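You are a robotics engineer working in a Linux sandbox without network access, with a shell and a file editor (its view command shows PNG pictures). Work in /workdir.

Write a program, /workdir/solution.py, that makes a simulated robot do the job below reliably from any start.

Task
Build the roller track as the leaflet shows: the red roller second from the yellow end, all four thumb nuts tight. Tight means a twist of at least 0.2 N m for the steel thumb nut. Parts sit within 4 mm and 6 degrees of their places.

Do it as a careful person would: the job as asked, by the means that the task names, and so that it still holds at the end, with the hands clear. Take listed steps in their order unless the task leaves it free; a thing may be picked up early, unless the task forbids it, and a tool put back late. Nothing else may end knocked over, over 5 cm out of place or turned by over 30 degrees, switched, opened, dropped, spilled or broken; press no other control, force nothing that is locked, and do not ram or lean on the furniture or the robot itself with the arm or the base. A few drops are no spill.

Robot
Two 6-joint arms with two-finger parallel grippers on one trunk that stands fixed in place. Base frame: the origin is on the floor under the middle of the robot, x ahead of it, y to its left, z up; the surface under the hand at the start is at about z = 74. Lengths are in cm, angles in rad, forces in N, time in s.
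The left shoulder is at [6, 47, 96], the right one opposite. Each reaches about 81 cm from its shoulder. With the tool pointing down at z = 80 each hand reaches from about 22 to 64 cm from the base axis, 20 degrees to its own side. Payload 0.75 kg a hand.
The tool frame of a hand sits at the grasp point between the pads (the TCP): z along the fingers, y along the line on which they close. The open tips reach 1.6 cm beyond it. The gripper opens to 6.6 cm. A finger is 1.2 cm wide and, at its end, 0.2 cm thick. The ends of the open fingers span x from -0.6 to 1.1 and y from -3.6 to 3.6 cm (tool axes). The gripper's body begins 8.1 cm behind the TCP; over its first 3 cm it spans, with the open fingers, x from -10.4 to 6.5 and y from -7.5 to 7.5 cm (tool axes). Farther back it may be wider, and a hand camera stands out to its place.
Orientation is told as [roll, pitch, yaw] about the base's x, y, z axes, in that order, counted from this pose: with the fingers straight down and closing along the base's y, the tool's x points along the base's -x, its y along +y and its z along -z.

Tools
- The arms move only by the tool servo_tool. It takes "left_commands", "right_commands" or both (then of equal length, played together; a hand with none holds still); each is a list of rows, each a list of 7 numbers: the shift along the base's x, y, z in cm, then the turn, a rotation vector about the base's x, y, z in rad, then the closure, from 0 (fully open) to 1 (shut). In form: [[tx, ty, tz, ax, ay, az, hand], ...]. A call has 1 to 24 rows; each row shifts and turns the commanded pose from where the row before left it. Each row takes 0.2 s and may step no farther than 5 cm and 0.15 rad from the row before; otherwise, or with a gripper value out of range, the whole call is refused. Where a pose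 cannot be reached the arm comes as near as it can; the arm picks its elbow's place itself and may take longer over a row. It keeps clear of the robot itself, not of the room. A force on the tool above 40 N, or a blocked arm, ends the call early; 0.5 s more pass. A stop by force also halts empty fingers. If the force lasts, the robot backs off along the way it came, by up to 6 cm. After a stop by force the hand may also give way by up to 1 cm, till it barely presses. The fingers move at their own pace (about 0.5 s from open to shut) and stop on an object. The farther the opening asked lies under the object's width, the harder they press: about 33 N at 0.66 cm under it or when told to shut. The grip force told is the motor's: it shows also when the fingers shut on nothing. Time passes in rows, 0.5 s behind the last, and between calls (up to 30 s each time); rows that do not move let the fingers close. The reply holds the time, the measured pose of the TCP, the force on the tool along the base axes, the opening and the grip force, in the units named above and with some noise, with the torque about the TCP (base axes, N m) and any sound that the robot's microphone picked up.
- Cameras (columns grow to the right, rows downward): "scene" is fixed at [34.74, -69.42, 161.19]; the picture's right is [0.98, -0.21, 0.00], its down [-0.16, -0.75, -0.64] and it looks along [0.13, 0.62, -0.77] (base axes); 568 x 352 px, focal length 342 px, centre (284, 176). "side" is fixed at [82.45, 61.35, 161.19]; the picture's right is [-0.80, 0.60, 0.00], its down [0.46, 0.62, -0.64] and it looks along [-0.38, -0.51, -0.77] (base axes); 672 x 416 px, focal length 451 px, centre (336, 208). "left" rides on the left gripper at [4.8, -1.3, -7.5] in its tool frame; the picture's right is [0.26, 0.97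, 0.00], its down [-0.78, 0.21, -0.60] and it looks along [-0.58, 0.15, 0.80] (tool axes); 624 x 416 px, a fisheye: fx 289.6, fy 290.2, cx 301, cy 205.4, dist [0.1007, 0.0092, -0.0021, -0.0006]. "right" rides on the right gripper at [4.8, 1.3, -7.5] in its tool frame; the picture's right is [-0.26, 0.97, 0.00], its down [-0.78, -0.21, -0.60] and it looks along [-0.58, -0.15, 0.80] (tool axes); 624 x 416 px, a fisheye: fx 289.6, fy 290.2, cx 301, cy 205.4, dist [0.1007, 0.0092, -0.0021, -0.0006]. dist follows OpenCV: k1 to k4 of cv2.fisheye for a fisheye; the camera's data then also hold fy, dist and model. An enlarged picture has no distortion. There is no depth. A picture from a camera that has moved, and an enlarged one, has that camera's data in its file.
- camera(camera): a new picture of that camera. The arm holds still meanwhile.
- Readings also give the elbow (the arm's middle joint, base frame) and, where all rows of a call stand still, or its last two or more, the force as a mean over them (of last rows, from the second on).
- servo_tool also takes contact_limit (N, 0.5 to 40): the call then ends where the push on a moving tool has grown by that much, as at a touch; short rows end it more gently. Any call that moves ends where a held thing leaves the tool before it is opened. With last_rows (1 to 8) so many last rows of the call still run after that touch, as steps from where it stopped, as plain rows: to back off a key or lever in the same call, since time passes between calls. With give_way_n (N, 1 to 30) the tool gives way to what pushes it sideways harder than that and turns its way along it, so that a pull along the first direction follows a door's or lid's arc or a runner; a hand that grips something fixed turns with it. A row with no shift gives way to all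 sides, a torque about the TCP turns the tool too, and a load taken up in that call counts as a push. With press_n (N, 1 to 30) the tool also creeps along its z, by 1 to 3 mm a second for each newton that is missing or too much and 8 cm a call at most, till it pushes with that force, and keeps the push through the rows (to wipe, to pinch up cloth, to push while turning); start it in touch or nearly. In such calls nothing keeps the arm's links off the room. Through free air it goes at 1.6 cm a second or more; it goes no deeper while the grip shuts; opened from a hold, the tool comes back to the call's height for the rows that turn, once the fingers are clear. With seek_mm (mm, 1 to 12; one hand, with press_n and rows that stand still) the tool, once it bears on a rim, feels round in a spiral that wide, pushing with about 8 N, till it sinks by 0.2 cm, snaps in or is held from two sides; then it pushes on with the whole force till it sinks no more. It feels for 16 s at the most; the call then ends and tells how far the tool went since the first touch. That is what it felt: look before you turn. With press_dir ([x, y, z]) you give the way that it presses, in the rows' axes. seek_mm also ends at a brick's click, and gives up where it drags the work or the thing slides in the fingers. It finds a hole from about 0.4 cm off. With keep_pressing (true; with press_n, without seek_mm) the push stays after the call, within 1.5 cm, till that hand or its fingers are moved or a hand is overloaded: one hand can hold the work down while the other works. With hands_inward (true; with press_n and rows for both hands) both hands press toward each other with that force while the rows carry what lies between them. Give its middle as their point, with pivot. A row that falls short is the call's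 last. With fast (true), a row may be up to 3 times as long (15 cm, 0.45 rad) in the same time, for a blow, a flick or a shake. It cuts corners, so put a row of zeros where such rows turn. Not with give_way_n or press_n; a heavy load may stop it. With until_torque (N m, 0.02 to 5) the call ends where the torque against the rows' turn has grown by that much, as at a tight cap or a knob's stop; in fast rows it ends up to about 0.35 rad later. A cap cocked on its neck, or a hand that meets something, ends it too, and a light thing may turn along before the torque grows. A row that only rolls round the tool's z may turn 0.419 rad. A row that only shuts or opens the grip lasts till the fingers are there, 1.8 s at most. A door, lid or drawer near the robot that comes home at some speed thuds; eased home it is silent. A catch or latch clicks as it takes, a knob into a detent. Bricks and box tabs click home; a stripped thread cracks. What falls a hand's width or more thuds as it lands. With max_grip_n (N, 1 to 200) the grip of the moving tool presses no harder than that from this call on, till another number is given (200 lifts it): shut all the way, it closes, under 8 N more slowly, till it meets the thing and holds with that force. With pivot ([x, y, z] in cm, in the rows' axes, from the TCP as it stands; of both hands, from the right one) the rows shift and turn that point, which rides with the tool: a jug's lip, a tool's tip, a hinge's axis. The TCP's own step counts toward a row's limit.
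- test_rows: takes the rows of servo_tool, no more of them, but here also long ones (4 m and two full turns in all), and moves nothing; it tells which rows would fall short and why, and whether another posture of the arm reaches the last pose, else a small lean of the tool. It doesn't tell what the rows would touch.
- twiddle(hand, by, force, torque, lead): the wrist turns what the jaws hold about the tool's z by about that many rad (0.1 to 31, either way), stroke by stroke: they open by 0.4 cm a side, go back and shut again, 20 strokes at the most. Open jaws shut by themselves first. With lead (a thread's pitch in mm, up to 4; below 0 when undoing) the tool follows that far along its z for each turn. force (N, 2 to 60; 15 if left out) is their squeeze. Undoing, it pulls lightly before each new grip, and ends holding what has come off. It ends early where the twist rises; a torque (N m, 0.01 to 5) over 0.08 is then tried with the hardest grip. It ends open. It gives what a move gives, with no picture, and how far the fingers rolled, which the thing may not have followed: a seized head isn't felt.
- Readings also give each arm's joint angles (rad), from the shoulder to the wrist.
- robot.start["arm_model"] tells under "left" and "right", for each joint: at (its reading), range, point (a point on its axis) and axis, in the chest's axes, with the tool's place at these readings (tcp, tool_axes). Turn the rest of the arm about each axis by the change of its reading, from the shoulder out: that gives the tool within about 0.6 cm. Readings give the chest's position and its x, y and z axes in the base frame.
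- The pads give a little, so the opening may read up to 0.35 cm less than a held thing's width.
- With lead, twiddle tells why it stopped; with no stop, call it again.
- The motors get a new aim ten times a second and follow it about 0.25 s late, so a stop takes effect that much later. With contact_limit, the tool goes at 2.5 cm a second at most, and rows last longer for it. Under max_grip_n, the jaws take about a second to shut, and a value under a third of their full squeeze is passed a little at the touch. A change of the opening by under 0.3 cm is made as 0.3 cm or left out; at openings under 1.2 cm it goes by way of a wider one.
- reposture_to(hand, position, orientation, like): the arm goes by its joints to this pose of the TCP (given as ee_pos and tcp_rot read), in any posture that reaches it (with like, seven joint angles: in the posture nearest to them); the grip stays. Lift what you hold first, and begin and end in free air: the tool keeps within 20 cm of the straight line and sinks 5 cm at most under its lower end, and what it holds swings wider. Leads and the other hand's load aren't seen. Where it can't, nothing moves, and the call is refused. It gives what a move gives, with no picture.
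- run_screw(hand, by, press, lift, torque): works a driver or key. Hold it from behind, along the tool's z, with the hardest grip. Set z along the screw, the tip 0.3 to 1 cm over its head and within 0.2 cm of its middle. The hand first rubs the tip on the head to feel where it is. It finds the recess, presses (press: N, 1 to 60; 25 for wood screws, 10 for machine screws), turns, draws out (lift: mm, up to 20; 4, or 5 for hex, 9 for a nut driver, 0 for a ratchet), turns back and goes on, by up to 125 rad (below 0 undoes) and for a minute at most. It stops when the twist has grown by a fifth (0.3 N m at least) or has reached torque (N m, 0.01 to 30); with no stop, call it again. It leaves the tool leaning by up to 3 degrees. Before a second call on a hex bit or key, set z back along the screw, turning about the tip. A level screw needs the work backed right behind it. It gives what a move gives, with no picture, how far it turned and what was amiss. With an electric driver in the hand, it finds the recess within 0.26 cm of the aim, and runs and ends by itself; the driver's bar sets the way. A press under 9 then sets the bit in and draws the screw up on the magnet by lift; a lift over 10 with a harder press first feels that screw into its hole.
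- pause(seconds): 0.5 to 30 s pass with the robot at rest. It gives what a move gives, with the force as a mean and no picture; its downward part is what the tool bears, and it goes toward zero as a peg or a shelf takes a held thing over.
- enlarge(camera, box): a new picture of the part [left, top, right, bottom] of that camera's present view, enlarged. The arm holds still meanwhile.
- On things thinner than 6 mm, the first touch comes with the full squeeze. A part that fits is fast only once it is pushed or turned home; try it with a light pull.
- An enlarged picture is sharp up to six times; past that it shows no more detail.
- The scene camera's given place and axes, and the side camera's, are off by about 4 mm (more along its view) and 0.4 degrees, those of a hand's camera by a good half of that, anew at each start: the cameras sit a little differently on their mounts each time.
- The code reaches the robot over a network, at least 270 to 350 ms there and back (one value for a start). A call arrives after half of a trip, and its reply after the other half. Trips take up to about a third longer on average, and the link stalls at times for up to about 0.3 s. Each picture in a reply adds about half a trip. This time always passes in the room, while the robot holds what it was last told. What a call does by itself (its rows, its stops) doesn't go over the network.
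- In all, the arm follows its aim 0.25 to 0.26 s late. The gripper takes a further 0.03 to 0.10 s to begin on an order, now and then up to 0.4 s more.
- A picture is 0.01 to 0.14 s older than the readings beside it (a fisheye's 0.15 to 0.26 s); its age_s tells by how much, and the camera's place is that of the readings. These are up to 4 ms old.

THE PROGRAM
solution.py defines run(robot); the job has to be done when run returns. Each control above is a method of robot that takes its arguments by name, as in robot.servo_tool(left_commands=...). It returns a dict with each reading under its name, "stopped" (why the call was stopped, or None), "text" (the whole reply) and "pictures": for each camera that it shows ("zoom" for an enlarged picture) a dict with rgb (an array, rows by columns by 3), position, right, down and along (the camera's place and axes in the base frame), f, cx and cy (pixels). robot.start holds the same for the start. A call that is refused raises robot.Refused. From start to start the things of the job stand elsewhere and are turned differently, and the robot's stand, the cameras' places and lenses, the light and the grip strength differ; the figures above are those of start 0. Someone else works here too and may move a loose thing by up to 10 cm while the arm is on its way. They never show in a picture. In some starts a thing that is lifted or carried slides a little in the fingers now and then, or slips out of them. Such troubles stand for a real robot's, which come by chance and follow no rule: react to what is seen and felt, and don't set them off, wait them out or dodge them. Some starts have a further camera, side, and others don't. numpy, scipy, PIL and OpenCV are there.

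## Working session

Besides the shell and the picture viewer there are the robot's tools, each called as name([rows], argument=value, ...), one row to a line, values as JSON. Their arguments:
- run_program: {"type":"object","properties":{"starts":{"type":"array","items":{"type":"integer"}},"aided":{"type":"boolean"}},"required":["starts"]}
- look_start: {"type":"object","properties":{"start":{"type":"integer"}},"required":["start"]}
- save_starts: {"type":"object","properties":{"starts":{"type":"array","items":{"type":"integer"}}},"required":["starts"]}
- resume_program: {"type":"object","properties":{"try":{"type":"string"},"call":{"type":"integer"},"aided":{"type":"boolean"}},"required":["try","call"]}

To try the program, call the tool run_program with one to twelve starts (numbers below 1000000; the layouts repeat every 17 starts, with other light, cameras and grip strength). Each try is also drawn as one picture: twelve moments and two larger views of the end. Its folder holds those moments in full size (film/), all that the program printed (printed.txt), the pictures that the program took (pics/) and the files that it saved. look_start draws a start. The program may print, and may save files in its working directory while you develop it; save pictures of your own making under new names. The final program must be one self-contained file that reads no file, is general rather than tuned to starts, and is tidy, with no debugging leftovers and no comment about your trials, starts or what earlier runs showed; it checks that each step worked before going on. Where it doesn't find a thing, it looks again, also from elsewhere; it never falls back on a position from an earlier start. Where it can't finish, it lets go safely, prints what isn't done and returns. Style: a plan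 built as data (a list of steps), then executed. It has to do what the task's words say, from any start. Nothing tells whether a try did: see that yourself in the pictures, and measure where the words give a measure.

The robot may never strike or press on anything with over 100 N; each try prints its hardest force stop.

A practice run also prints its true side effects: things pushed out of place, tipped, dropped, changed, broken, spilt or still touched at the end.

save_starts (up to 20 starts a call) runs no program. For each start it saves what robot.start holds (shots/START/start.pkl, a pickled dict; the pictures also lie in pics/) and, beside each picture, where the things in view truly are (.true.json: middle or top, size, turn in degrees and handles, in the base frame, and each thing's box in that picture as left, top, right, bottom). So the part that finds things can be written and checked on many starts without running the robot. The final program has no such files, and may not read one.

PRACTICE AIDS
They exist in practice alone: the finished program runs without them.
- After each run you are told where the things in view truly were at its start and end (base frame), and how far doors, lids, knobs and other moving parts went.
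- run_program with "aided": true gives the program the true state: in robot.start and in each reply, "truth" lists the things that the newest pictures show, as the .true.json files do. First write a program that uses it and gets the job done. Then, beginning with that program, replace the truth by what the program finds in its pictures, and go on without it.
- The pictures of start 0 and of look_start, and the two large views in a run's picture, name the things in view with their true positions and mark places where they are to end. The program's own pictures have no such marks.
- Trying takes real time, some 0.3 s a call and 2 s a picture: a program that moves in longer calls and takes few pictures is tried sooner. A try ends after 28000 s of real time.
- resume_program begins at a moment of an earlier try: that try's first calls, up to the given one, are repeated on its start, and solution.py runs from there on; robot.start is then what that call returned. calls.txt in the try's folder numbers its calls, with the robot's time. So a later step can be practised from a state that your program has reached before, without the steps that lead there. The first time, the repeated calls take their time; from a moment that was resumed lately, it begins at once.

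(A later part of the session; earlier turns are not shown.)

run_program(starts=[1000,1005,1006,1004,430,431,432,433,434,435,436,437], aided=true)

```text
start 1000: the program ran to its end; ended at 1577 s after 835 calls; force stops 0; side effects: none; picture: runs/027_start1000/film.png
truly, at the start (base frame, cm): track frame middle [59.4, 7.3, 78.0], turned -89.0 degrees; plain roller middle [61.2, 52.3, 75.5], turned -102.0 degrees; plain roller middle [57.2, 36.0, 76.1], turned -93.0 degrees; plain roller middle [58.4, -15.2, 76.1], turned -93.0 degrees; plain roller middle [58.0, -21.2, 76.1], turned -93.0 degrees; brake roller middle [56.9, 30.1, 76.1], turned -93.0 degrees; plain roller middle [57.7, -27.2, 76.1], turned -93.0 degrees; guide rail middle [33.8, 4.0, 75.1], turned -90.0 degrees; guide rail middle [44.6, 4.2, 75.1], turned -95.0 degrees; end stop middle [40.4, 33.2, 76.3], turned 174.0 degrees; entry block middle [32.9, 40.8, 75.3], turned -24.0 degrees; steel thumb nut middle [34.3, -20.9, 74.7], turned 169.0 degrees; steel thumb nut middle [47.1, -33.6, 74.7], turned -50.0 degrees; steel thumb nut middle [43.8, -22.4, 74.7], turned -30.0 degrees; steel thumb nut middle [57.9, -37.0, 74.7], turned -167.0 degrees; roller rest middle [58.0, -21.2, 74.5], turned -93.0 degrees
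truly, at the end (base frame, cm): track frame middle [37.8, 0.4, 78.0], turned -90.0 degrees; plain roller middle [37.9, 12.9, 78.2], turned -90.0 degrees; plain roller middle [37.9, 7.9, 78.2], turned -90.0 degrees; plain roller middle [37.8, 2.9, 78.2], turned -90.0 degrees; plain roller middle [37.9, -2.1, 78.2], turned -90.0 degrees; brake roller middle [38.0, -7.1, 78.2], turned -90.0 degrees; plain roller middle [37.9, -12.1, 78.2], turned -90.0 degrees; guide rail middle [46.5, 0.4, 79.9], turned -90.0 degrees; guide rail middle [29.2, 0.5, 79.9], turned 90.0 degrees; end stop middle [37.8, -15.4, 79.3], turned 90.0 degrees; entry block middle [37.8, 16.1, 78.3], turned -90.0 degrees; steel thumb nut middle [29.1, 10.4, 81.7], turned 144.0 degrees; steel thumb nut middle [46.6, -9.6, 81.7], turned -73.0 degrees; steel thumb nut middle [46.5, 10.4, 81.7], turned 8.0 degrees; steel thumb nut middle [29.2, -9.6, 81.7], turned -142.0 degrees; roller rest middle [57.2, 36.0, 74.5], turned -93.0 degrees
The roller track is built, and its four thumb nuts are tight.
end real 3365 cpu 63 calls 835

start 1005: the program ran to its end; ended at 1648 s after 869 calls; force stops 0; side effects: none; picture: runs/027_start1005/film.png
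truly, at the start (base frame, cm): track frame middle [49.4, 11.1, 78.0], turned -94.0 degrees; plain roller middle [56.0, 59.5, 75.5], turned 106.0 degrees; plain roller middle [52.6, 41.9, 76.1], turned -88.0 degrees; plain roller middle [51.1, -14.9, 76.1], turned -83.0 degrees; plain roller middle [51.8, -20.9, 76.1], turned -83.0 degrees; brake roller middle [52.8, 35.9, 76.1], turned -88.0 degrees; plain roller middle [52.6, -26.8, 76.1], turned -83.0 degrees; guide rail middle [31.1, 13.2, 75.1], turned -89.0 degrees; guide rail middle [35.0, 11.0, 75.1], turned -90.0 degrees; end stop middle [37.9, 39.8, 76.3], turned 144.0 degrees; entry block middle [29.5, 43.7, 75.3], turned 6.0 degrees; steel thumb nut middle [26.6, 1.2, 74.7], turned -9.0 degrees; steel thumb nut middle [51.0, -34.0, 74.7], turned 86.0 degrees; steel thumb nut middle [38.4, -14.6, 74.7], turned 21.0 degrees; steel thumb nut middle [38.9, -19.8, 74.7], turned -31.0 degrees; roller rest middle [51.8, -20.9, 74.5], turned -83.0 degrees
truly, at the end (base frame, cm): track frame middle [33.7, 0.0, 78.0], turned -90.0 degrees; plain roller middle [33.7, 12.5, 78.2], turned 90.0 degrees; plain roller middle [33.7, 7.5, 78.2], turned -90.0 degrees; plain roller middle [33.6, -12.4, 78.2], turned -90.0 degrees; plain roller middle [33.6, 2.6, 78.2], turned -90.0 degrees; brake roller middle [33.5, -7.4, 78.2], turned -90.0 degrees; plain roller middle [33.8, -2.4, 78.2], turned -90.0 degrees; guide rail middle [42.5, -0.1, 79.9], turned -90.0 degrees; guide rail middle [25.1, 0.1, 79.9], turned -90.0 degrees; end stop middle [33.7, -15.7, 79.3], turned -90.0 degrees; entry block middle [33.7, 15.8, 78.3], turned 90.0 degrees; steel thumb nut middle [42.4, 10.0, 81.7], turned -64.0 degrees; steel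 thumb nut middle [25.0, -10.0, 81.7], turned 71.0 degrees; steel thumb nut middle [25.0, 10.0, 81.7], turned -5.0 degrees; steel thumb nut middle [42.4, -10.0, 81.7], turned -85.0 degrees; roller rest middle [52.6, 41.8, 74.5], turned -88.0 degrees
mount plain roller 4: a move was stopped: stopped in row 6 (left hand): the held thing left the tool; the commanded pose is now the measured one
The roller track is built, and its four thumb nuts are tight.
end real 3508 cpu 72 calls 869

start 1006: the program ran to its end; ended at 1552 s after 895 calls; force stops 0; side effects: none; picture: runs/027_start1006/film.png
truly, at the start (base frame, cm): track frame middle [52.4, 2.8, 78.0], turned 87.0 degrees; plain roller middle [55.9, 44.1, 75.5], turned -99.0 degrees; plain roller middle [49.2, 30.8, 76.1], turned -92.0 degrees; plain roller middle [55.4, -23.2, 76.1], turned -108.0 degrees; plain roller middle [53.5, -28.9, 76.1], turned -108.0 degrees; brake roller middle [49.1, 24.8, 76.1], turned -92.0 degrees; plain roller middle [51.7, -34.6, 76.1], turned -108.0 degrees; guide rail middle [27.5, 1.8, 75.1], turned -91.0 degrees; guide rail middle [34.4, 2.6, 75.1], turned -86.0 degrees; end stop middle [36.0, 27.5, 76.3], turned -8.0 degrees; entry block middle [28.8, 33.5, 75.3], turned 15.0 degrees; steel thumb nut middle [38.3, -27.4, 74.7], turned 64.0 degrees; steel thumb nut middle [31.0, -37.5, 74.7], turned -32.0 degrees; steel thumb nut middle [32.2, -21.1, 74.7], turned 178.0 degrees; steel thumb nut middle [53.3, -43.8, 74.7], turned -54.0 degrees; roller rest middle [53.5, -28.9, 74.5], turned -108.0 degrees
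truly, at the end (base frame, cm): track frame middle [34.0, -0.1, 78.0], turned 89.0 degrees; plain roller middle [34.3, 12.4, 78.2], turned -90.0 degrees; plain roller middle [34.0, 2.4, 78.2], turned -91.0 degrees; plain roller middle [34.0, -2.6, 78.2], turned -91.0 degrees; plain roller middle [34.1, -7.5, 78.2], turned -91.0 degrees; brake roller middle [34.1, 7.4, 78.2], turned -91.0 degrees; plain roller middle [33.9, -12.5, 78.2], turned -90.0 degrees; guide rail middle [43.5, -50.9, 75.1], turned 165.0 degrees; guide rail middle [54.6, 54.0, 75.1], turned 0.0 degrees; end stop middle [34.2, 15.7, 79.3], turned 89.0 degrees; entry block middle [40.1, -32.2, 75.4], turned 107.0 degrees; steel thumb nut middle [30.0, 32.9, 74.7], turned 127.0 degrees; steel thumb nut middle [31.0, -37.5, 74.7], turned -32.0 degrees; steel thumb nut middle [39.1, 47.9, 74.7], turned -122.0 degrees; steel thumb nut middle [53.3, -43.8, 74.7], turned -54.0 degrees; roller rest middle [49.2, 30.8, 74.5], turned -92.0 degrees
lay each rail ready: the rail is not where it was
lay each entry block ready: a move was stopped: stopped in row 12 (left hand): the held thing left the tool; the commanded pose is now the measured one
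mount entry block 1: a move was stopped: stopped in row 12 (right hand): the held thing left the tool; the commanded pose is now the measured one
mount entry block 1: the entry block is not where it was
mount entry block 1: the entry block is not where it was
mount entry block 1: the entry block is not where it was
mount entry block 1: the entry block is not where it was
mount entry block 1: the entry block is not where it was
mount entry block 1: the entry block is not where it was
Not done: mount entry block 1; mount rail 1; mount rail 2; mount thumb nut 1; tighten thumb nut 1; mount thumb nut 2; tighten thumb nut 2; mount thumb nut 3; tighten thumb nut 3; mount thumb nut 4; tighten thumb nut 4; check the track
end real 3360 cpu 175 calls 895

start 1004: the program ran to its end; ended at 1676 s after 859 calls; force stops 0; side effects: none; picture: runs/027_start1004/film.png
truly, at the start (base frame, cm): track frame middle [59.6, -2.6, 78.0], turned -86.0 degrees; plain roller middle [58.6, 33.8, 76.1], turned -93.0 degrees; plain roller middle [58.3, 27.8, 76.1], turned -93.0 degrees; plain roller middle [51.0, -29.6, 76.1], turned -83.0 degrees; plain roller middle [51.8, -35.6, 76.1], turned -83.0 degrees; brake roller middle [57.9, 21.9, 76.1], turned -93.0 degrees; plain roller middle [52.5, -41.5, 76.1], turned -83.0 degrees; guide rail middle [34.8, -6.0, 75.1], turned 94.0 degrees; guide rail middle [40.0, -4.0, 75.1], turned -90.0 degrees; end stop middle [36.2, 17.2, 76.3], turned 87.0 degrees; entry block middle [37.0, 28.5, 75.3], turned -39.0 degrees; steel thumb nut middle [39.1, -32.6, 74.7], turned -38.0 degrees; steel thumb nut middle [39.8, -40.0, 74.7], turned -12.0 degrees; steel thumb nut middle [45.6, -19.0, 74.7], turned -77.0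 degrees; steel thumb nut middle [55.6, -53.3, 74.7], turned 140.0 degrees; roller rest middle [51.8, -35.6, 74.5], turned -83.0 degrees
truly, at the end (base frame, cm): track frame middle [38.7, 0.0, 78.0], turned -90.0 degrees; plain roller middle [38.8, 12.5, 78.2], turned -90.0 degrees; plain roller middle [38.8, 7.5, 78.2], turned -90.0 degrees; plain roller middle [38.9, 2.6, 78.2], turned -90.0 degrees; plain roller middle [38.9, -2.4, 78.2], turned -90.0 degrees; brake roller middle [38.6, -7.5, 78.2], turned -90.0 degrees; plain roller middle [38.9, -12.4, 78.2], turned -90.0 degrees; guide rail middle [30.0, 0.0, 79.9], turned 90.0 degrees; guide rail middle [47.4, 0.2, 79.9], turned -90.0 degrees; end stop middle [38.8, -15.7, 79.3], turned -90.0 degrees; entry block middle [38.7, 15.8, 78.3], turned -90.0 degrees; steel thumb nut middle [30.0, 10.0, 81.7], turned -85.0 degrees; steel thumb nut middle [47.4, -9.9, 81.7], turned -7.0 degrees; steel thumb nut middle [47.4, 10.1, 81.7], turned -53.0 degrees; steel thumb nut middle [30.0, -10.0, 81.7], turned 118.0 degrees; roller rest middle [51.8, -35.7, 74.5], turned -82.0 degrees
The roller track is built, and its four thumb nuts are tight.
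end real 3594 cpu 62 calls 859

start 430: the program ran to its end; ended at 1698 s after 917 calls; force stops 0; side effects: none; picture: runs/027_start430/film.png
truly, at the start (base frame, cm): track frame middle [53.3, -5.5, 78.0], turned -89.0 degrees; plain roller middle [48.1, 44.3, 75.5], turned 10.0 degrees; plain roller middle [56.7, 22.5, 76.1], turned -87.0 degrees; plain roller middle [59.5, -29.3, 76.1], turned -109.0 degrees; plain roller middle [57.5, -35.0, 76.1], turned -109.0 degrees; brake roller middle [57.0, 16.6, 76.1], turned -87.0 degrees; plain roller middle [55.5, -40.7, 76.1], turned -109.0 degrees; guide rail middle [33.8, -1.5, 75.1], turned 88.0 degrees; guide rail middle [39.2, -4.5, 75.1], turned -90.0 degrees; end stop middle [41.5, 21.5, 76.3], turned -164.0 degrees; entry block middle [31.9, 25.2, 75.3], turned 9.0 degrees; steel thumb nut middle [32.2, -22.1, 74.7], turned 10.0 degrees; steel thumb nut middle [31.8, -35.7, 74.7], turned -140.0 degrees; steel thumb nut middle [38.5, -24.7, 74.7], turned 175.0 degrees; steel thumb nut middle [37.5, -33.2, 74.7], turned -66.0 degrees; roller rest middle [56.7, 22.5, 74.5], turned -87.0 degrees
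truly, at the end (base frame, cm): track frame middle [38.8, -0.4, 78.0], turned -90.0 degrees; plain roller middle [38.8, 12.1, 78.2], turned 90.0 degrees; plain roller middle [39.0, 7.0, 78.2], turned -90.0 degrees; plain roller middle [38.6, 2.1, 78.2], turned -90.0 degrees; plain roller middle [38.8, -2.9, 78.2], turned -90.0 degrees; brake roller middle [38.8, -7.9, 78.2], turned -90.0 degrees; plain roller middle [38.8, -12.9, 78.2], turned -90.0 degrees; guide rail middle [47.5, -0.3, 79.9], turned 90.0 degrees; guide rail middle [30.1, -0.3, 79.9], turned -90.0 degrees; end stop middle [38.7, -16.2, 79.3], turned 90.0 degrees; entry block middle [38.8, 15.3, 78.3], turned 90.0 degrees; steel thumb nut middle [47.5, 9.6, 81.7], turned 20.0 degrees; steel thumb nut middle [30.1, -10.4, 81.7], turned -133.0 degrees; steel thumb nut middle [30.1, 9.6, 81.7], turned -144.0 degrees; steel thumb nut middle [47.5, -10.4, 81.7], turned -56.0 degrees; roller rest middle [57.5, -35.0, 74.5], turned -109.0 degrees
The roller track is built, and its four thumb nuts are tight.
end real 3676 cpu 65 calls 917

start 431: the program ran to its end; ended at 1809 s after 959 calls; force stops 0; side effects: none; picture: runs/027_start431/film.png
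truly, at the start (base frame, cm): track frame middle [55.1, -3.3, 78.0], turned -81.0 degrees; plain roller middle [48.5, 42.4, 75.5], turned 102.0 degrees; plain roller middle [55.5, 26.0, 76.1], turned -90.0 degrees; plain roller middle [63.2, -27.6, 76.1], turned -81.0 degrees; plain roller middle [64.1, -33.6, 76.1], turned -81.0 degrees; brake roller middle [55.5, 20.0, 76.1], turned -90.0 degrees; plain roller middle [65.1, -39.5, 76.1], turned -81.0 degrees; guide rail middle [31.6, -0.1, 75.1], turned -91.0 degrees; guide rail middle [39.6, -9.9, 75.1], turned -88.0 degrees; end stop middle [43.9, 23.6, 76.3], turned 2.0 degrees; entry block middle [36.7, 26.6, 75.3], turned 148.0 degrees; steel thumb nut middle [38.6, -34.8, 74.7], turned -8.0 degrees; steel thumb nut middle [41.5, -30.5, 74.7], turned -179.0 degrees; steel thumb nut middle [33.1, -27.2, 74.7], turned -151.0 degrees; steel thumb nut middle [49.8, -45.1, 74.7], turned 17.0 degrees; roller rest middle [64.1, -33.6, 74.5], turned -81.0 degrees
truly, at the end (base frame, cm): track frame middle [38.9, -0.1, 78.0], turned -91.0 degrees; plain roller middle [39.1, 12.3, 78.2], turned 89.0 degrees; plain roller middle [39.0, 7.3, 78.2], turned -91.0 degrees; plain roller middle [39.0, 2.4, 78.2], turned -90.0 degrees; plain roller middle [38.8, -2.6, 78.2], turned -90.0 degrees; brake roller middle [38.8, -7.7, 78.2], turned -90.0 degrees; plain roller middle [39.0, -12.6, 78.2], turned -91.0 degrees; guide rail middle [47.6, -0.2, 79.9], turned -90.0 degrees; guide rail middle [30.3, -0.1, 79.9], turned -91.0 degrees; end stop middle [38.8, -15.9, 79.3], turned -91.0 degrees; entry block middle [39.0, 15.6, 78.3], turned -90.0 degrees; steel thumb nut middle [30.1, -10.1, 81.7], turned -35.0 degrees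; steel thumb nut middle [47.7, 9.8, 81.7], turned -127.0 degrees; steel thumb nut middle [30.3, 9.9, 81.7], turned -153.0 degrees; steel thumb nut middle [47.5, -10.2, 81.7], turned 12.0 degrees; roller rest middle [55.5, 25.9, 74.5], turned -90.0 degrees
lay each thumb nut ready: a move was stopped: stopped in row 8 (right hand): the held thing left the tool; the commanded pose is now the measured one
mount thumb nut 2: a move was stopped: stopped in row 13 (left hand): the held thing left the tool; the commanded pose is now the measured one
The roller track is built, and its four thumb nuts are tight.
end real 3623 cpu 81 calls 959

start 432: the program ran to its end; ended at 1592 s after 864 calls; force stops 0; side effects: none; picture: runs/027_start432/film.png
truly, at the start (base frame, cm): track frame middle [54.1, 12.1, 78.0], turned -94.0 degrees; plain roller middle [62.2, 57.2, 75.5], turned -75.0 degrees; plain roller middle [49.4, 40.6, 76.1], turned -84.0 degrees; plain roller middle [58.4, -16.2, 76.1], turned -84.0 degrees; plain roller middle [59.0, -22.2, 76.1], turned -84.0 degrees; brake roller middle [49.9, 34.6, 76.1], turned -84.0 degrees; plain roller middle [59.5, -28.1, 76.1], turned -84.0 degrees; guide rail middle [27.6, 11.1, 75.1], turned -91.0 degrees; guide rail middle [37.2, 8.5, 75.1], turned -96.0 degrees; end stop middle [37.7, 37.5, 76.3], turned -4.0 degrees; entry block middle [29.5, 36.8, 75.3], turned -21.0 degrees; steel thumb nut middle [29.7, -21.6, 74.7], turned 176.0 degrees; steel thumb nut middle [36.2, -35.4, 74.7], turned 63.0 degrees; steel thumb nut middle [26.9, -12.1, 74.7], turned 78.0 degrees; steel thumb nut middle [35.2, -26.1, 74.7], turned 59.0 degrees; roller rest middle [59.0, -22.2, 74.5], turned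 -84.0 degrees
truly, at the end (base frame, cm): track frame middle [34.1, 0.3, 78.0], turned -89.0 degrees; plain roller middle [34.0, 12.7, 78.2], turned -89.0 degrees; plain roller middle [34.1, 7.7, 78.2], turned -90.0 degrees; plain roller middle [34.2, 2.8, 78.2], turned -90.0 degrees; plain roller middle [34.2, -2.2, 78.2], turned -90.0 degrees; brake roller middle [34.2, -7.3, 78.2], turned -90.0 degrees; plain roller middle [34.2, -12.2, 78.2], turned -89.0 degrees; guide rail middle [25.4, 0.1, 79.9], turned -89.0 degrees; guide rail middle [42.9, 0.4, 79.9], turned -89.0 degrees; end stop middle [34.3, -15.5, 79.3], turned -90.0 degrees; entry block middle [34.0, 16.0, 78.3], turned -89.0 degrees; steel thumb nut middle [42.7, 10.3, 81.7], turned 177.0 degrees; steel thumb nut middle [42.9, -9.7, 81.7], turned 43.0 degrees; steel thumb nut middle [25.3, 10.2, 81.7], turned 13.0 degrees; steel thumb nut middle [25.5, -9.8, 81.7], turned 68.0 degrees; roller rest middle [49.3, 40.6, 74.5], turned -84.0 degrees
lay each thumb nut ready: a move was stopped: stopped in row 6 (right hand): the held thing left the tool; the commanded pose is now the measured one
The roller track is built, and its four thumb nuts are tight.
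end real 3486 cpu 71 calls 864

start 433: the program ran to its end; ended at 1582 s after 812 calls; force stops 0; side effects: none; picture: runs/027_start433/film.png
truly, at the start (base frame, cm): track frame middle [53.6, 7.6, 78.0], turned -96.0 degrees; plain roller middle [53.4, 44.7, 76.1], turned -95.0 degrees; plain roller middle [52.9, 38.7, 76.1], turned -95.0 degrees; plain roller middle [57.4, -20.0, 76.1], turned -91.0 degrees; plain roller middle [57.3, -26.0, 76.1], turned -91.0 degrees; brake roller middle [52.4, 32.7, 76.1], turned -95.0 degrees; plain roller middle [57.2, -32.0, 76.1], turned -91.0 degrees; guide rail middle [29.9, 5.1, 75.1], turned -87.0 degrees; guide rail middle [37.3, 6.4, 75.1], turned -93.0 degrees; end stop middle [34.6, 31.5, 76.3], turned 94.0 degrees; entry block middle [33.0, 43.2, 75.3], turned 159.0 degrees; steel thumb nut middle [45.1, -15.9, 74.7], turned 102.0 degrees; steel thumb nut middle [26.9, -19.5, 74.7], turned -104.0 degrees; steel thumb nut middle [37.8, -24.8, 74.7], turned -34.0 degrees; steel thumb nut middle [42.4, -34.9, 74.7], turned -48.0 degrees; roller rest middle [57.3, -26.0, 74.5], turned -91.0 degrees
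truly, at the end (base frame, cm): track frame middle [33.7, 0.0, 78.0], turned -90.0 degrees; plain roller middle [33.7, 12.4, 78.2], turned -90.0 degrees; plain roller middle [33.7, 7.5, 78.2], turned -90.0 degrees; plain roller middle [33.6, 2.5, 78.2], turned -90.0 degrees; plain roller middle [33.7, -2.5, 78.2], turned -90.0 degrees; brake roller middle [33.9, -7.6, 78.2], turned -90.0 degrees; plain roller middle [33.8, -12.5, 78.2], turned -90.0 degrees; guide rail middle [42.4, -0.1, 79.9], turned -90.0 degrees; guide rail middle [25.1, -0.1, 79.9], turned -90.0 degrees; end stop middle [33.7, -15.8, 79.3], turned -90.0 degrees; entry block middle [33.7, 15.8, 78.3], turned 90.0 degrees; steel thumb nut middle [42.4, 10.0, 81.7], turned 116.0 degrees; steel thumb nut middle [25.0, 10.0, 81.7], turned -125.0 degrees; steel thumb nut middle [25.0, -10.0, 81.7], turned -27.0 degrees; steel thumb nut middle [42.4, -10.0, 81.7], turned -40.0 degrees; roller rest middle [52.9, 38.7, 74.5], turned -95.0 degrees
lay each rail ready: the rail is not where it was
The roller track is built, and its four thumb nuts are tight.
end real 3546 cpu 72 calls 812

start 434: the program ran to its end; ended at 1588 s after 866 calls; force stops 0; side effects: none; picture: runs/027_start434/film.png
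truly, at the start (base frame, cm): track frame middle [52.7, -0.7, 78.0], turned -94.0 degrees; plain roller middle [48.4, 38.2, 76.1], turned -69.0 degrees; plain roller middle [50.5, 32.7, 76.1], turned -69.0 degrees; plain roller middle [57.1, -24.5, 76.1], turned -83.0 degrees; plain roller middle [57.8, -30.4, 76.1], turned -83.0 degrees; brake roller middle [52.7, 27.1, 76.1], turned -69.0 degrees; plain roller middle [58.5, -36.4, 76.1], turned -83.0 degrees; guide rail middle [30.2, 0.4, 75.1], turned -94.0 degrees; guide rail middle [36.6, -0.7, 75.1], turned -85.0 degrees; end stop middle [37.2, 26.2, 76.3], turned 7.0 degrees; entry block middle [31.0, 34.2, 75.3], turned 10.0 degrees; steel thumb nut middle [39.6, -28.1, 74.7], turned -32.0 degrees; steel thumb nut middle [30.6, -38.2, 74.7], turned 141.0 degrees; steel thumb nut middle [34.5, -24.6, 74.7], turned -176.0 degrees; steel thumb nut middle [37.3, -32.8, 74.7], turned 90.0 degrees; roller rest middle [57.8, -30.4, 74.5], turned -83.0 degrees
truly, at the end (base frame, cm): track frame middle [34.0, 0.4, 78.0], turned -89.0 degrees; plain roller middle [33.7, 12.9, 78.2], turned -89.0 degrees; plain roller middle [33.9, 7.9, 78.2], turned -89.0 degrees; plain roller middle [34.1, 3.0, 78.2], turned -89.0 degrees; plain roller middle [34.1, -2.1, 78.2], turned -89.0 degrees; brake roller middle [34.2, -7.1, 78.2], turned -89.0 degrees; plain roller middle [34.3, -12.0, 78.2], turned -89.0 degrees; guide rail middle [42.7, 0.6, 79.9], turned -89.0 degrees; guide rail middle [25.3, 0.4, 79.9], turned -89.0 degrees; end stop middle [34.3, -15.3, 79.3], turned -89.0 degrees; entry block middle [33.8, 16.3, 78.3], turned 91.0 degrees; steel thumb nut middle [25.1, 10.3, 81.7], turned -87.0 degrees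; steel thumb nut middle [42.8, -9.4, 81.7], turned 146.0 degrees; steel thumb nut middle [42.5, 10.6, 81.7], turned -153.0 degrees; steel thumb nut middle [25.4, -9.7, 81.7], turned 97.0 degrees; roller rest middle [50.5, 32.8, 74.5], turned -69.0 degrees
The roller track is built, and its four thumb nuts are tight.
end real 3373 cpu 63 calls 866

start 435: the program ran to its end; ended at 1558 s after 864 calls; force stops 0; side effects: none; picture: runs/027_start435/film.png
truly, at the start (base frame, cm): track frame middle [49.2, -6.4, 78.0], turned -92.0 degrees; plain roller middle [52.6, 32.1, 76.1], turned -88.0 degrees; plain roller middle [52.8, 26.1, 76.1], turned -88.0 degrees; plain roller middle [51.8, -28.4, 76.1], turned -89.0 degrees; plain roller middle [51.9, -34.4, 76.1], turned -89.0 degrees; brake roller middle [53.1, 20.1, 76.1], turned -88.0 degrees; plain roller middle [56.7, -49.7, 75.5], turned 97.0 degrees; guide rail middle [29.5, -10.9, 75.1], turned -93.0 degrees; guide rail middle [35.9, -5.4, 75.1], turned -91.0 degrees; end stop middle [40.1, 36.8, 76.3], turned 170.0 degrees; entry block middle [34.6, 24.4, 75.3], turned 101.0 degrees; steel thumb nut middle [31.3, -33.7, 74.7], turned -75.0 degrees; steel thumb nut middle [41.4, -41.0, 74.7], turned 121.0 degrees; steel thumb nut middle [39.6, -31.8, 74.7], turned -66.0 degrees; steel thumb nut middle [34.2, -49.4, 74.7], turned 149.0 degrees; roller rest middle [51.9, -34.4, 74.5], turned -89.0 degrees
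truly, at the end (base frame, cm): track frame middle [33.5, -2.9, 78.0], turned -89.0 degrees; plain roller middle [33.3, 9.6, 78.2], turned -90.0 degrees; plain roller middle [33.4, 4.6, 78.2], turned -89.0 degrees; plain roller middle [33.4, -0.4, 78.2], turned -89.0 degrees; plain roller middle [33.6, -5.3, 78.2], turned -89.0 degrees; brake roller middle [33.5, -10.4, 78.2], turned -89.0 degrees; plain roller middle [33.6, -15.4, 78.2], turned 90.0 degrees; guide rail middle [42.2, -2.8, 79.9], turned -89.0 degrees; guide rail middle [24.9, -3.0, 79.9], turned 91.0 degrees; end stop middle [33.7, -18.7, 79.3], turned 91.0 degrees; entry block middle [33.4, 12.9, 78.3], turned 90.0 degrees; steel thumb nut middle [24.7, 7.0, 81.7], turned -60.0 degrees; steel thumb nut middle [24.9, -13.0, 81.7], turned 159.0 degrees; steel thumb nut middle [42.1, 7.2, 81.7], turned 91.0 degrees; steel thumb nut middle [42.3, -12.8, 81.7], turned 97.0 degrees; roller rest middle [51.9, -34.4, 74.5], turned -89.0 degrees
mount thumb nut 1: a move was stopped: stopped in row 5 (left hand): the held thing left the tool; the commanded pose is now the measured one
The roller track is built, and its four thumb nuts are tight.
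end real 3392 cpu 66 calls 864

start 436: the program ran to its end; ended at 1538 s after 814 calls; force stops 0; side effects: none; picture: runs/027_start436/film.png
truly, at the start (base frame, cm): track frame middle [57.6, 6.3, 78.0], turned -86.0 degrees; plain roller middle [57.4, 55.7, 75.5], turned -129.0 degrees; plain roller middle [60.7, 36.2, 76.1], turned -87.0 degrees; plain roller middle [64.2, -21.5, 76.1], turned -112.0 degrees; plain roller middle [62.0, -27.1, 76.1], turned -112.0 degrees; brake roller middle [61.0, 30.2, 76.1], turned -87.0 degrees; plain roller middle [59.8, -32.7, 76.1], turned -112.0 degrees; guide rail middle [32.3, 7.6, 75.1], turned -85.0 degrees; guide rail middle [38.5, 6.4, 75.1], turned -91.0 degrees; end stop middle [41.4, 33.2, 76.3], turned 6.0 degrees; entry block middle [43.9, 49.6, 75.3], turned -160.0 degrees; steel thumb nut middle [46.5, -16.3, 74.7], turned -37.0 degrees; steel thumb nut middle [46.9, -23.8, 74.7], turned -129.0 degrees; steel thumb nut middle [35.3, -29.4, 74.7], turned -170.0 degrees; steel thumb nut middle [47.6, -29.1, 74.7], turned -68.0 degrees
truly, at the end (base frame, cm): track frame middle [38.9, -0.3, 78.0], turned -90.0 degrees; plain roller middle [39.0, 12.2, 78.2], turned -90.0 degrees; plain roller middle [38.9, 7.2, 78.2], turned -90.0 degrees; plain roller middle [39.0, 2.2, 78.2], turned -90.0 degrees; plain roller middle [39.0, -2.8, 78.2], turned -90.0 degrees; brake roller middle [39.1, -7.9, 78.2], turned -90.0 degrees; plain roller middle [39.0, -12.8, 78.2], turned -90.0 degrees; guide rail middle [47.7, -0.5, 79.9], turned -90.0 degrees; guide rail middle [30.3, -0.2, 79.9], turned -90.0 degrees; end stop middle [38.8, -16.1, 79.3], turned -91.0 degrees; entry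 block middle [39.0, 15.5, 78.3], turned -91.0 degrees; steel thumb nut middle [30.3, 9.7, 81.7], turned -35.0 degrees; steel thumb nut middle [47.7, 9.6, 81.7], turned -93.0 degrees; steel thumb nut middle [30.2, -10.3, 81.7], turned -160.0 degrees; steel thumb nut middle [47.6, -10.4, 81.7], turned -108.0 degrees; roller rest middle [60.7, 36.2, 74.5], turned -87.0 degrees
The roller track is built, and its four thumb nuts are tight.
end real 3468 cpu 63 calls 814

start 437: the program ran to its end; ended at 2331 s after 1200 calls; force stops 0; side effects: none; picture: runs/027_start437/film.png
truly, at the start (base frame, cm): track frame middle [49.6, 0.6, 78.0], turned -96.0 degrees; plain roller middle [52.0, 35.3, 76.1], turned -95.0 degrees; plain roller middle [51.5, 29.4, 76.1], turned -95.0 degrees; plain roller middle [54.3, -23.9, 76.1], turned -73.0 degrees; plain roller middle [56.1, -29.6, 76.1], turned -73.0 degrees; brake roller middle [50.9, 23.4, 76.1], turned -95.0 degrees; plain roller middle [57.8, -35.4, 76.1], turned -73.0 degrees; guide rail middle [27.9, 1.3, 75.1], turned -84.0 degrees; guide rail middle [34.5, -0.4, 75.1], turned -93.0 degrees; end stop middle [34.1, 32.1, 76.3], turned 95.0 degrees; entry block middle [38.4, 45.9, 75.3], turned 81.0 degrees; steel thumb nut middle [29.2, -20.8, 74.7], turned -84.0 degrees; steel thumb nut middle [40.1, -37.4, 74.7], turned 30.0 degrees; steel thumb nut middle [28.1, -30.6, 74.7], turned -152.0 degrees; steel thumb nut middle [51.4, -47.7, 74.7], turned 170.0 degrees; roller rest middle [51.5, 29.4, 74.5], turned -95.0 degrees
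truly, at the end (base frame, cm): track frame middle [34.1, 0.2, 78.0], turned -90.0 degrees; plain roller middle [34.1, 12.7, 78.2], turned -90.0 degrees; plain roller middle [33.9, 7.7, 78.2], turned -90.0 degrees; plain roller middle [34.3, 2.7, 78.2], turned 90.0 degrees; plain roller middle [34.2, -2.2, 78.2], turned -90.0 degrees; brake roller middle [34.3, -7.3, 78.2], turned -90.0 degrees; plain roller middle [34.3, -12.3, 78.2], turned -90.0 degrees; guide rail middle [42.9, 0.1, 79.9], turned -90.0 degrees; guide rail middle [25.4, 0.1, 79.9], turned 90.0 degrees; end stop middle [34.2, -15.6, 79.3], turned -90.0 degrees; entry block middle [34.1, 16.0, 78.3], turned 90.0 degrees; steel thumb nut middle [25.4, 10.2, 81.7], turned -108.0 degrees; steel thumb nut middle [42.9, -9.8, 81.7], turned -9.0 degrees; steel thumb nut middle [42.8, 10.2, 81.7], turned -117.0 degrees; steel thumb nut middle [25.5, -9.8, 81.7], turned 147.0 degrees; roller rest middle [51.5, 29.4, 74.5], turned -95.0 degrees
lay each rail ready: a move was stopped: stopped in row 11 (right hand): the held thing left the tool; the commanded pose is now the measured one
lay each rail ready: the rail is not where it was
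lay each rail ready: the rail cannot be set upright
lay each rail ready: a move was stopped: stopped in row 7 (right hand): the held thing left the tool; the commanded pose is now the measured one
lay each thumb nut ready: a move was stopped: stopped in row 11 (right hand): the held thing left the tool; the commanded pose is now the measured one
mount plain roller 3: a move was stopped: stopped in row 12 (right hand): the held thing left the tool; the commanded pose is now the measured one
mount thumb nut 1: the thumb nut is not where it was
The roller track is built, and its four thumb nuts are tight.
end real 4183 cpu 132 calls 1200
```

```bash
cd /workdir; ls runs | tail -15; cat runs/027_start1006/report.txt | head -150
```

```text
024_start1009
024_start1010
024_start1011
027_start1000
027_start1004
027_start1005
027_start1006
027_start430
027_start431
027_start432
027_start433
027_start434
027_start435
027_start436
027_start437
 STEP find the frame and the parts
  28   37.8   guess left 0.80 [52.2  3. ] 90
  28   37.8   frame left q 0.89 n 715 [ -3.   -0.3   3.3   1.4  18.4 -16.1]
  28   37.8   frame right q 0.80 n 659 [ -11.4  -13.    -3.8    6.5    1.9 -102.1]
  28   37.8   frame left q 0.83 n 638 [ 3.9 -1.9  1.6 -4.6 -7.8 -0.8]
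  28   37.8   frame left q 0.83 n 535 [ 0.2 -0.1 -0.1  0.2 -0.9  0.1]
  28   37.8   frame right q 0.81 n 575 [-1.1  0.8 -1.  -0.8  3.   2.7]
  28   37.8   frame right q 0.83 n 472 [-0.   0.  -0.1 -0.2  0.1 -0.6]
  28   37.8   frame left q 0.84 n 204 [ 0.7  1.7 -1.   2.4 -1.6 -0.5]
  28   37.8   frame right q 0.69 n 206 [-0.7 -0.7 -0.4 -1.2  0.4 -0.3]
  30   47.8   frame right q 0.69 n 694 [-0.5  2.4 -0.8  1.5  4.1 -1.7]
  32   54.4   frame right q 0.93 n 308 [ 0.1  0.3  0.   2.  -0.9  0.6]
  35   61.9   frame left q 0.80 n 707 [ 1.2 -1.1  0.2  0.2 -0.9 -0.6]
  37   68.4   frame left q 0.90 n 281 [-1.5  0.3  0.3  1.5  0.6 -3. ]
  37   68.4   candidate rail 0.99 [34.5  2.5]
  37   68.4   part rail q 0.69 n 283 [ 1.9  0.1 -0.1  1.7 -2.4 -5.3]
  37   68.4   candidate rail 0.96 [27.5  2. ]
  37   68.4   part rail q 1.00 n 186 [ -1.   -1.1  -0.    0.1  -1.8 -17.6]
  37   68.4   candidate end stop 0.96 [35.8 27. ]
  37   68.4   part end stop q 0.92 n 153 [ 6.4 -1.2 -0.   0.2 -1.  43.3]
  37   68.4   candidate red roller 0.97 [49.5 25. ]
  37   68.4   part red roller q 0.90 n 118 [ -1.8   1.6  -3.5   0.    0.1 -22.8]
  37   68.4   candidate plain roller 0.99 [56.  44.2]
  37   68.4   part plain roller q 0.64 n 138 [ 3.7 -0.6 -2.3 -0.  -2.7 -1.7]
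  37   68.4   candidate plain roller 0.98 [49.5 31. ]
  37   68.4   part plain roller q 0.69 n 129 [ -4.   -0.6   2.    0.   -1.3 -20.7]
  37   68.4   candidate plain roller 0.98 [ 52.2 -34.8]
  37   68.4   part plain roller q 0.81 n 135 [ 3.4  0.9 -1.3  0.   1.1 25.5]
  37   68.4   candidate plain roller 0.94 [ 54.  -28.8]
  37   68.4   part plain roller q 0.86 n 135 [  2.3   2.4  -0.1  -0.    2.9 -36.7]
  37   68.4   candidate plain roller 0.94 [ 56. -23.]
  37   68.4   part plain roller q 0.89 n 124 [  4.1   2.4   0.1   0.    1.6 -37.7]
  37   68.4   candidate entry block 0.98 [28.8 33.5]
  37   68.4   part entry block q 0.93 n 141 [ 1.7 -0.5 -0.2 -0.1 -1.   8.5]
  37   68.4   candidate thumb nut 1.00 [ 32.2 -20.8]
  37   68.4   part thumb nut q 0.74 n 96 [ 0.3 -4.4  0.2 -0.2 -0.  -0. ]
  37   68.4   candidate thumb nut 1.00 [ 31.5 -37.5]
  37   68.4   part thumb nut q 0.66 n 96 [-1.6  2.5  0.1 -0.  -0.  -0. ]
  37   68.4   candidate thumb nut 1.00 [ 38.5 -27.2]
  37   68.4   part thumb nut q 0.90 n 99 [-0.8 -0.9  0.2 -0.8 -0.2 -0. ]
  37   68.4   candidate thumb nut 1.00 [ 53.5 -43.5]
  37   68.4   part thumb nut q 0.94 n 96 [ 0.7 -1.8 -0.4 -0.1  0.4  0. ]
  37   68.4 STEP find a way for the frame
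  37   68.4 STEP lay each rail ready
  37   68.4 TAKE rail right 0.01 [27.6  1.9 75.1] to [ 43.5 -51.   75.1] 
  40   84.8   part rail q 1.00 n 152 [ 1.  -0.5 -1.1  0.2  4.2 -2.1]
  40   84.8   holes 1.00
  47   93.8    opening 2.14 22.1 [ 0.7  0.3 -0.3]
  48   93.8   held rail q 0.98 n 62 [-0.  -0.  -0.7  0.1 15.2  5.6] [ 0.2 -0.   1.3] holes 0.00
  48   93.8    carry 45 [81.8 81.8 81.8 81.8 81.8 81.8 81.8 82.4 84.4 84.4 85.6 87.6 87.7 87.7 87.7 87.7 87.7 85.7 84.8 84.4 84.4 83.  83.  83.  83.  83.  83.  83.  83.  83.  83.  82.9 82.9 82.9 82.9 82.9 82.5 81.  80.9
 80.9 80.9 79.7 79.7 79.7 79.7]
  52  107.0   held rail q 1.00 n 63 [  0.   -0.1   0.5  -0.3 -26.9  -5.5] [ 0.2 -0.   1.4] holes 0.00
  54  109.8    lay [1.8 1.1 0. ] [-2.2 14.8 -2.1 -6.3 -4.8  5.9]
  55  110.8    lay [ 2.3  1.2 -0.1] [ -2.6  19.5  10.4 -11.7  -8.1  10.8]
  60  116.1   part rail q 1.00 n 150 [ 0.2  0.2  0.4 -0.3 -2.1 -1.2]
  60  116.1 TAKE rail right 0.01 [34.5  2.7 75.1] to [ 40.5 -57.   75.1] 
  63  125.1   part rail q 0.03 n 151 [ 0.   1.1 -0.  -0.   0.   4.8]
  63  125.1 TROUBLE lay each rail ready the rail is not where it was
  63  125.1 STEP free the hands
  66  132.5 STEP find the frame and the parts
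  93  166.9   frame left q 0.89 n 715 [-0.7  0.5 -0.1  1.2  1.8  0.4]
  93  166.9   frame right q 0.83 n 670 [ 0.5 -0.6  0.3 -1.6 -0.9 -0.2]
  93  166.9   frame left q 0.82 n 635 [-0.6 -1.6  0.8 -3.5  0.6 -0.7]
  93  166.9   frame left q 0.84 n 532 [ 0.3 -0.  -0.1  0.1 -0.6  0.7]
  93  166.9   frame right q 0.86 n 496 [ 1.1  0.1  0.5 -1.  -1.7  1.1]
  93  166.9   frame right q 0.86 n 439 [-0.1  1.1 -0.7  2.6  0.3 -0.5]
  93  166.9   candidate rail 0.99 [ 43.8 -50.8]
  93  166.9   part rail q 0.80 n 289 [-0.3  0.4 -0.1  2.7  1.3 15.4]
  93  166.9   candidate rail 0.99 [38.8 -0.2]
  93  166.9   part rail q 0.99 n 283 [ 1.8  0.2 -0.7 -2.6  1.6 18.8]
  93  166.9   candidate end stop 0.95 [35.8 26.8]
  93  166.9   part end stop q 0.95 n 141 [ 8.5 -0.3  0.   0.6 -0.6 45.5]
  93  166.9   candidate red roller 0.96 [49.2 25. ]
  93  166.9   part red roller q 0.91 n 125 [ -2.9  -0.4   0.5   0.   -2.1 -24.7]
  93  166.9   candidate plain roller 0.99 [56.  44.2]
  93  166.9   part plain roller q 0.58 n 137 [ 3.7  0.1 -2.2  0.  -2.4 -6.1]
  93  166.9   candidate plain roller 0.97 [ 52.2 -34.5]
  93  166.9   part plain roller q 0.83 n 135 [  2.9   2.8  -0.8   0.    2.7 -42.4]
  93  166.9   candidate plain roller 0.97 [49.5 30.8]
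  93  166.9   part plain roller q 0.68 n 135 [ -4.2   1.7   1.8   0.   -0.9 -23.7]
  93  166.9   candidate plain roller 0.94 [ 54.  -28.8]
  93  166.9   part plain roller q 0.86 n 135 [  2.3   2.7  -0.1  -0.    2.5 -41.7]
  93  166.9   candidate plain roller 0.93 [ 56. -23.]
  93  166.9   part plain roller q 0.88 n 135 [  3.5   2.   -0.6  -0.    2.1 -36. ]
  93  166.9   candidate entry block 0.98 [28.8 33.2]
  93  166.9   part entry block q 0.96 n 141 [ 2.9 -1.3 -0.4  0.5  1.5  8.8]
  93  166.9   candidate thumb nut 1.00 [ 32.2 -21.2]
  93  166.9   part thumb nut q 0.67 n 96 [-0.5  0.3  0.1 -0.2 -0.  -0. ]
  93  166.9   candidate thumb nut 1.00 [ 31.5 -37.5]
  93  166.9   part thumb nut q 1.00 n 86 [-2.6  2.2  0.2  0.3 -0.2 -0. ]
  93  166.9   candidate thumb nut 1.00 [ 38.2 -27.2]
  93  166.9   part thumb nut q 0.89 n 99 [ 0.8 -1.   0.2 -0.8 -0.3 -0. ]
  93  166.9   candidate thumb nut 1.00 [ 53.5 -43.5]
  93  166.9   part thumb nut q 0.93 n 96 [ 0.6 -1.6 -0.4  0.   0.4 -0. ]
  93  166.9 STEP find a way for the frame
  93  166.9 STEP lay each rail ready
  93  166.9 TAKE rail left 0.01 [38.7 -0.1 75. ] to [54.  54.  75.1] 
  95  180.8   part rail q 1.00 n 148 [ 2.2 -0.1  3.2 -0.9 -7.2  0.7]
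  95  180.8   holes 1.00
 100  187.5    opening 2.14 21.4 [ 0.1  0.  -1. ]
 101  187.5   held rail q 1.00 n 65 [-1.  -0.1  1.2  0.4 -5.2  1.7] [ 0.1 -0.   1.5] holes 0.00
 101  187.5    carry 36 [87.  87.1 87.2 87.2 87.2 87.2 87.1 87.1 87.  87.  85.  84.9 86.9 87.1 87.1 87.1 87.1 87.1 85.1 84.8 84.7 82.7 82.5 82.5 82.5 82.5 82.5 82.4 82.3 82.3 82.3 82.1 80.9 79.5 79.5 79.5]
 104  198.8   held rail q 1.00 n 65 [-0.  -0.  -0.1 -0.   1.9 -0.8] [ 0.1 -0.   1.5] holes 0.00
 106  201.5    lay [1.4 1.6 1.8] [ 4.2 19.3 -4.9 -0.7 -3.2  1.3]
 107  202.6    lay [3.2 1.5 1.7] [ 3.5 23.2  6.9  4.8  2.1 -4.4]
 112  207.9   part rail q 1.00 n 148 [-0.8 -0.3  1.4 -0.8 -0.5  1.8]
 112  207.9 STEP lay each end stop ready
 112  207.9 STEP lay each entry block ready
 112  207.9 TAKE entry block left 0.04 [28.8 33.6 75.3] to [30.   0.  75.3] 
 114  214.0   part entry block q 0.89 n 100 [ 0.7  0.3  1.7 -0.3 -1.8 -1.4]
 114  214.0   holes 0.84
 118  219.6    opening 2.11 22.1 [ 0.2 -0.1 -1.4]
 119  219.6   held entry block q 0.84 n 61 [-0.8  0.1  0.9  0.1  4.2 -0.1] [-0.3  0.   1.8] holes 0.69
 119  219.6    carry 26 [79.3 79.3 79.3 79.3 79.9 81.9 83.9 83.9 83.9 81.9 79.9 80.7 80.7 80.7 80.2 80.2 79.3 79.3 79.3 79.3 79.3 79.3 79.3 79.3 79.3 79.3]
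 120  223.9 NOTE stopped in row 12 (left hand): the held thing left the tool; the commanded pose is now the measured one
 120  223.9 TROUBLE lay each entry block ready a move was stopped: stopped in row 12 (left hand): the held thing left the tool; the commanded pose is now the measured one
 120  223.9 STEP free the hands
 123  231.0 STEP find the frame and the parts
 150  265.6   frame left q 0.87 n 713 [-0.1  0.3 -0.2  1.6  0.8  0.5]
 150  265.6   frame right q 0.83 n 659 [ 0.  -0.6  0.1 -1.2 -0.5 -0.6]
 150  265.6   frame left q 0.85 n 640 [-0.3 -0.5  0.1 -0.8  0.  -0.4]
 150  265.6   frame left q 0.84 n 532 [ 0.5  0.3 -0.  -0.  -1.2 -0.1]
 150  265.6   frame right q 0.86 n 492 [ 0.4  0.6  0.  -0.2 -0.3  1.4]
 150  265.6   frame right q 0.87 n 432 [ 0.2  0.3  0.   0.3 -0.4 -0.2]
 150  265.6   candidate rail 1.00 [54.5 54. ]
 150  265.6   part rail q 0.97 n 273 [-0.6  2.2  0.7  3.3 -2.7  2. ]
 150  265.6   candidate rail 0.99 [ 43.8 -50.8]
 150  265.6   part rail q 0.82 n 283 [ 0.4  0.4  0.3  2.5  4.6 16.1]
 150  265.6   candidate end stop 0.95 [36. 28.]
 150  265.6   part end stop q 0.92 n 153 [ -3.8   0.1  -0.1   0.4  -2.2 -41.9]
 150  265.6   candidate red roller 0.96 [49.2 24.8]
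 150  265.6   part red roller q 0.91 n 129 [ -2.6   2.5   0.4   0.   -2.  -24.4]
 150  265.6   candidate plain roller 0.99 [56.  44.2]
 150  265.6   part plain roller q 0.62 n 138 [ 3.4 -0.4 -1.9  0.  -2.3 -5.9]
 150  265.6   candidate plain roller 0.98 [ 52.2 -34.8]
 150  265.6   part plain roller q 0.81 n 135 [  3.1   0.6  -1.6  -0.    3.  -39. ]
 150  265.6   candidate plain roller 0.96 [49.5 30.8]
 150  265.6   part plain roller q 0.67 n 138 [ -4.    2.    1.9  -0.   -1.  -21.8]
 150  265.6   candidate plain roller 0.94 [ 54.  -28.8]
 150  265.6   part plain roller q 0.85 n 135 [  2.    2.8  -0.7  -0.    2.3 -40.2]
 150  265.6   candidate plain roller 0.93 [ 56. -23.]
 150  265.6   part plain roller q 0.87 n 136 [  3.8   2.3  -0.4  -0.    2.3 -34.3]
 150  265.6   candidate entry block 0.90 [30.2 28.8]
 150  265.6   part entry block q 1.00 n 141 [  1.8  -0.9   0.1  -1.4   0.2 -34.7]
 150  265.6   candidate thumb nut 1.00 [ 32.2 -21.2]
 150  265.6   part thumb nut q 0.75 n 96 [ 0.3  0.6  0.1 -0.3  0.2 -0. ]
 150  265.6   candidate thumb nut 1.00 [ 31.2 -37.5]
 150  265.6   part thumb nut q 0.98 n 84 [-0.2  1.7  0.1  0.2 -0.1  0. ]
 150  265.6   candidate thumb nut 1.00 [ 38.2 -27.2]
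 150  265.6   part thumb nut q 0.88 n 99 [ 1.5 -0.9  0.1 -0.7 -0.1 -0. ]
```

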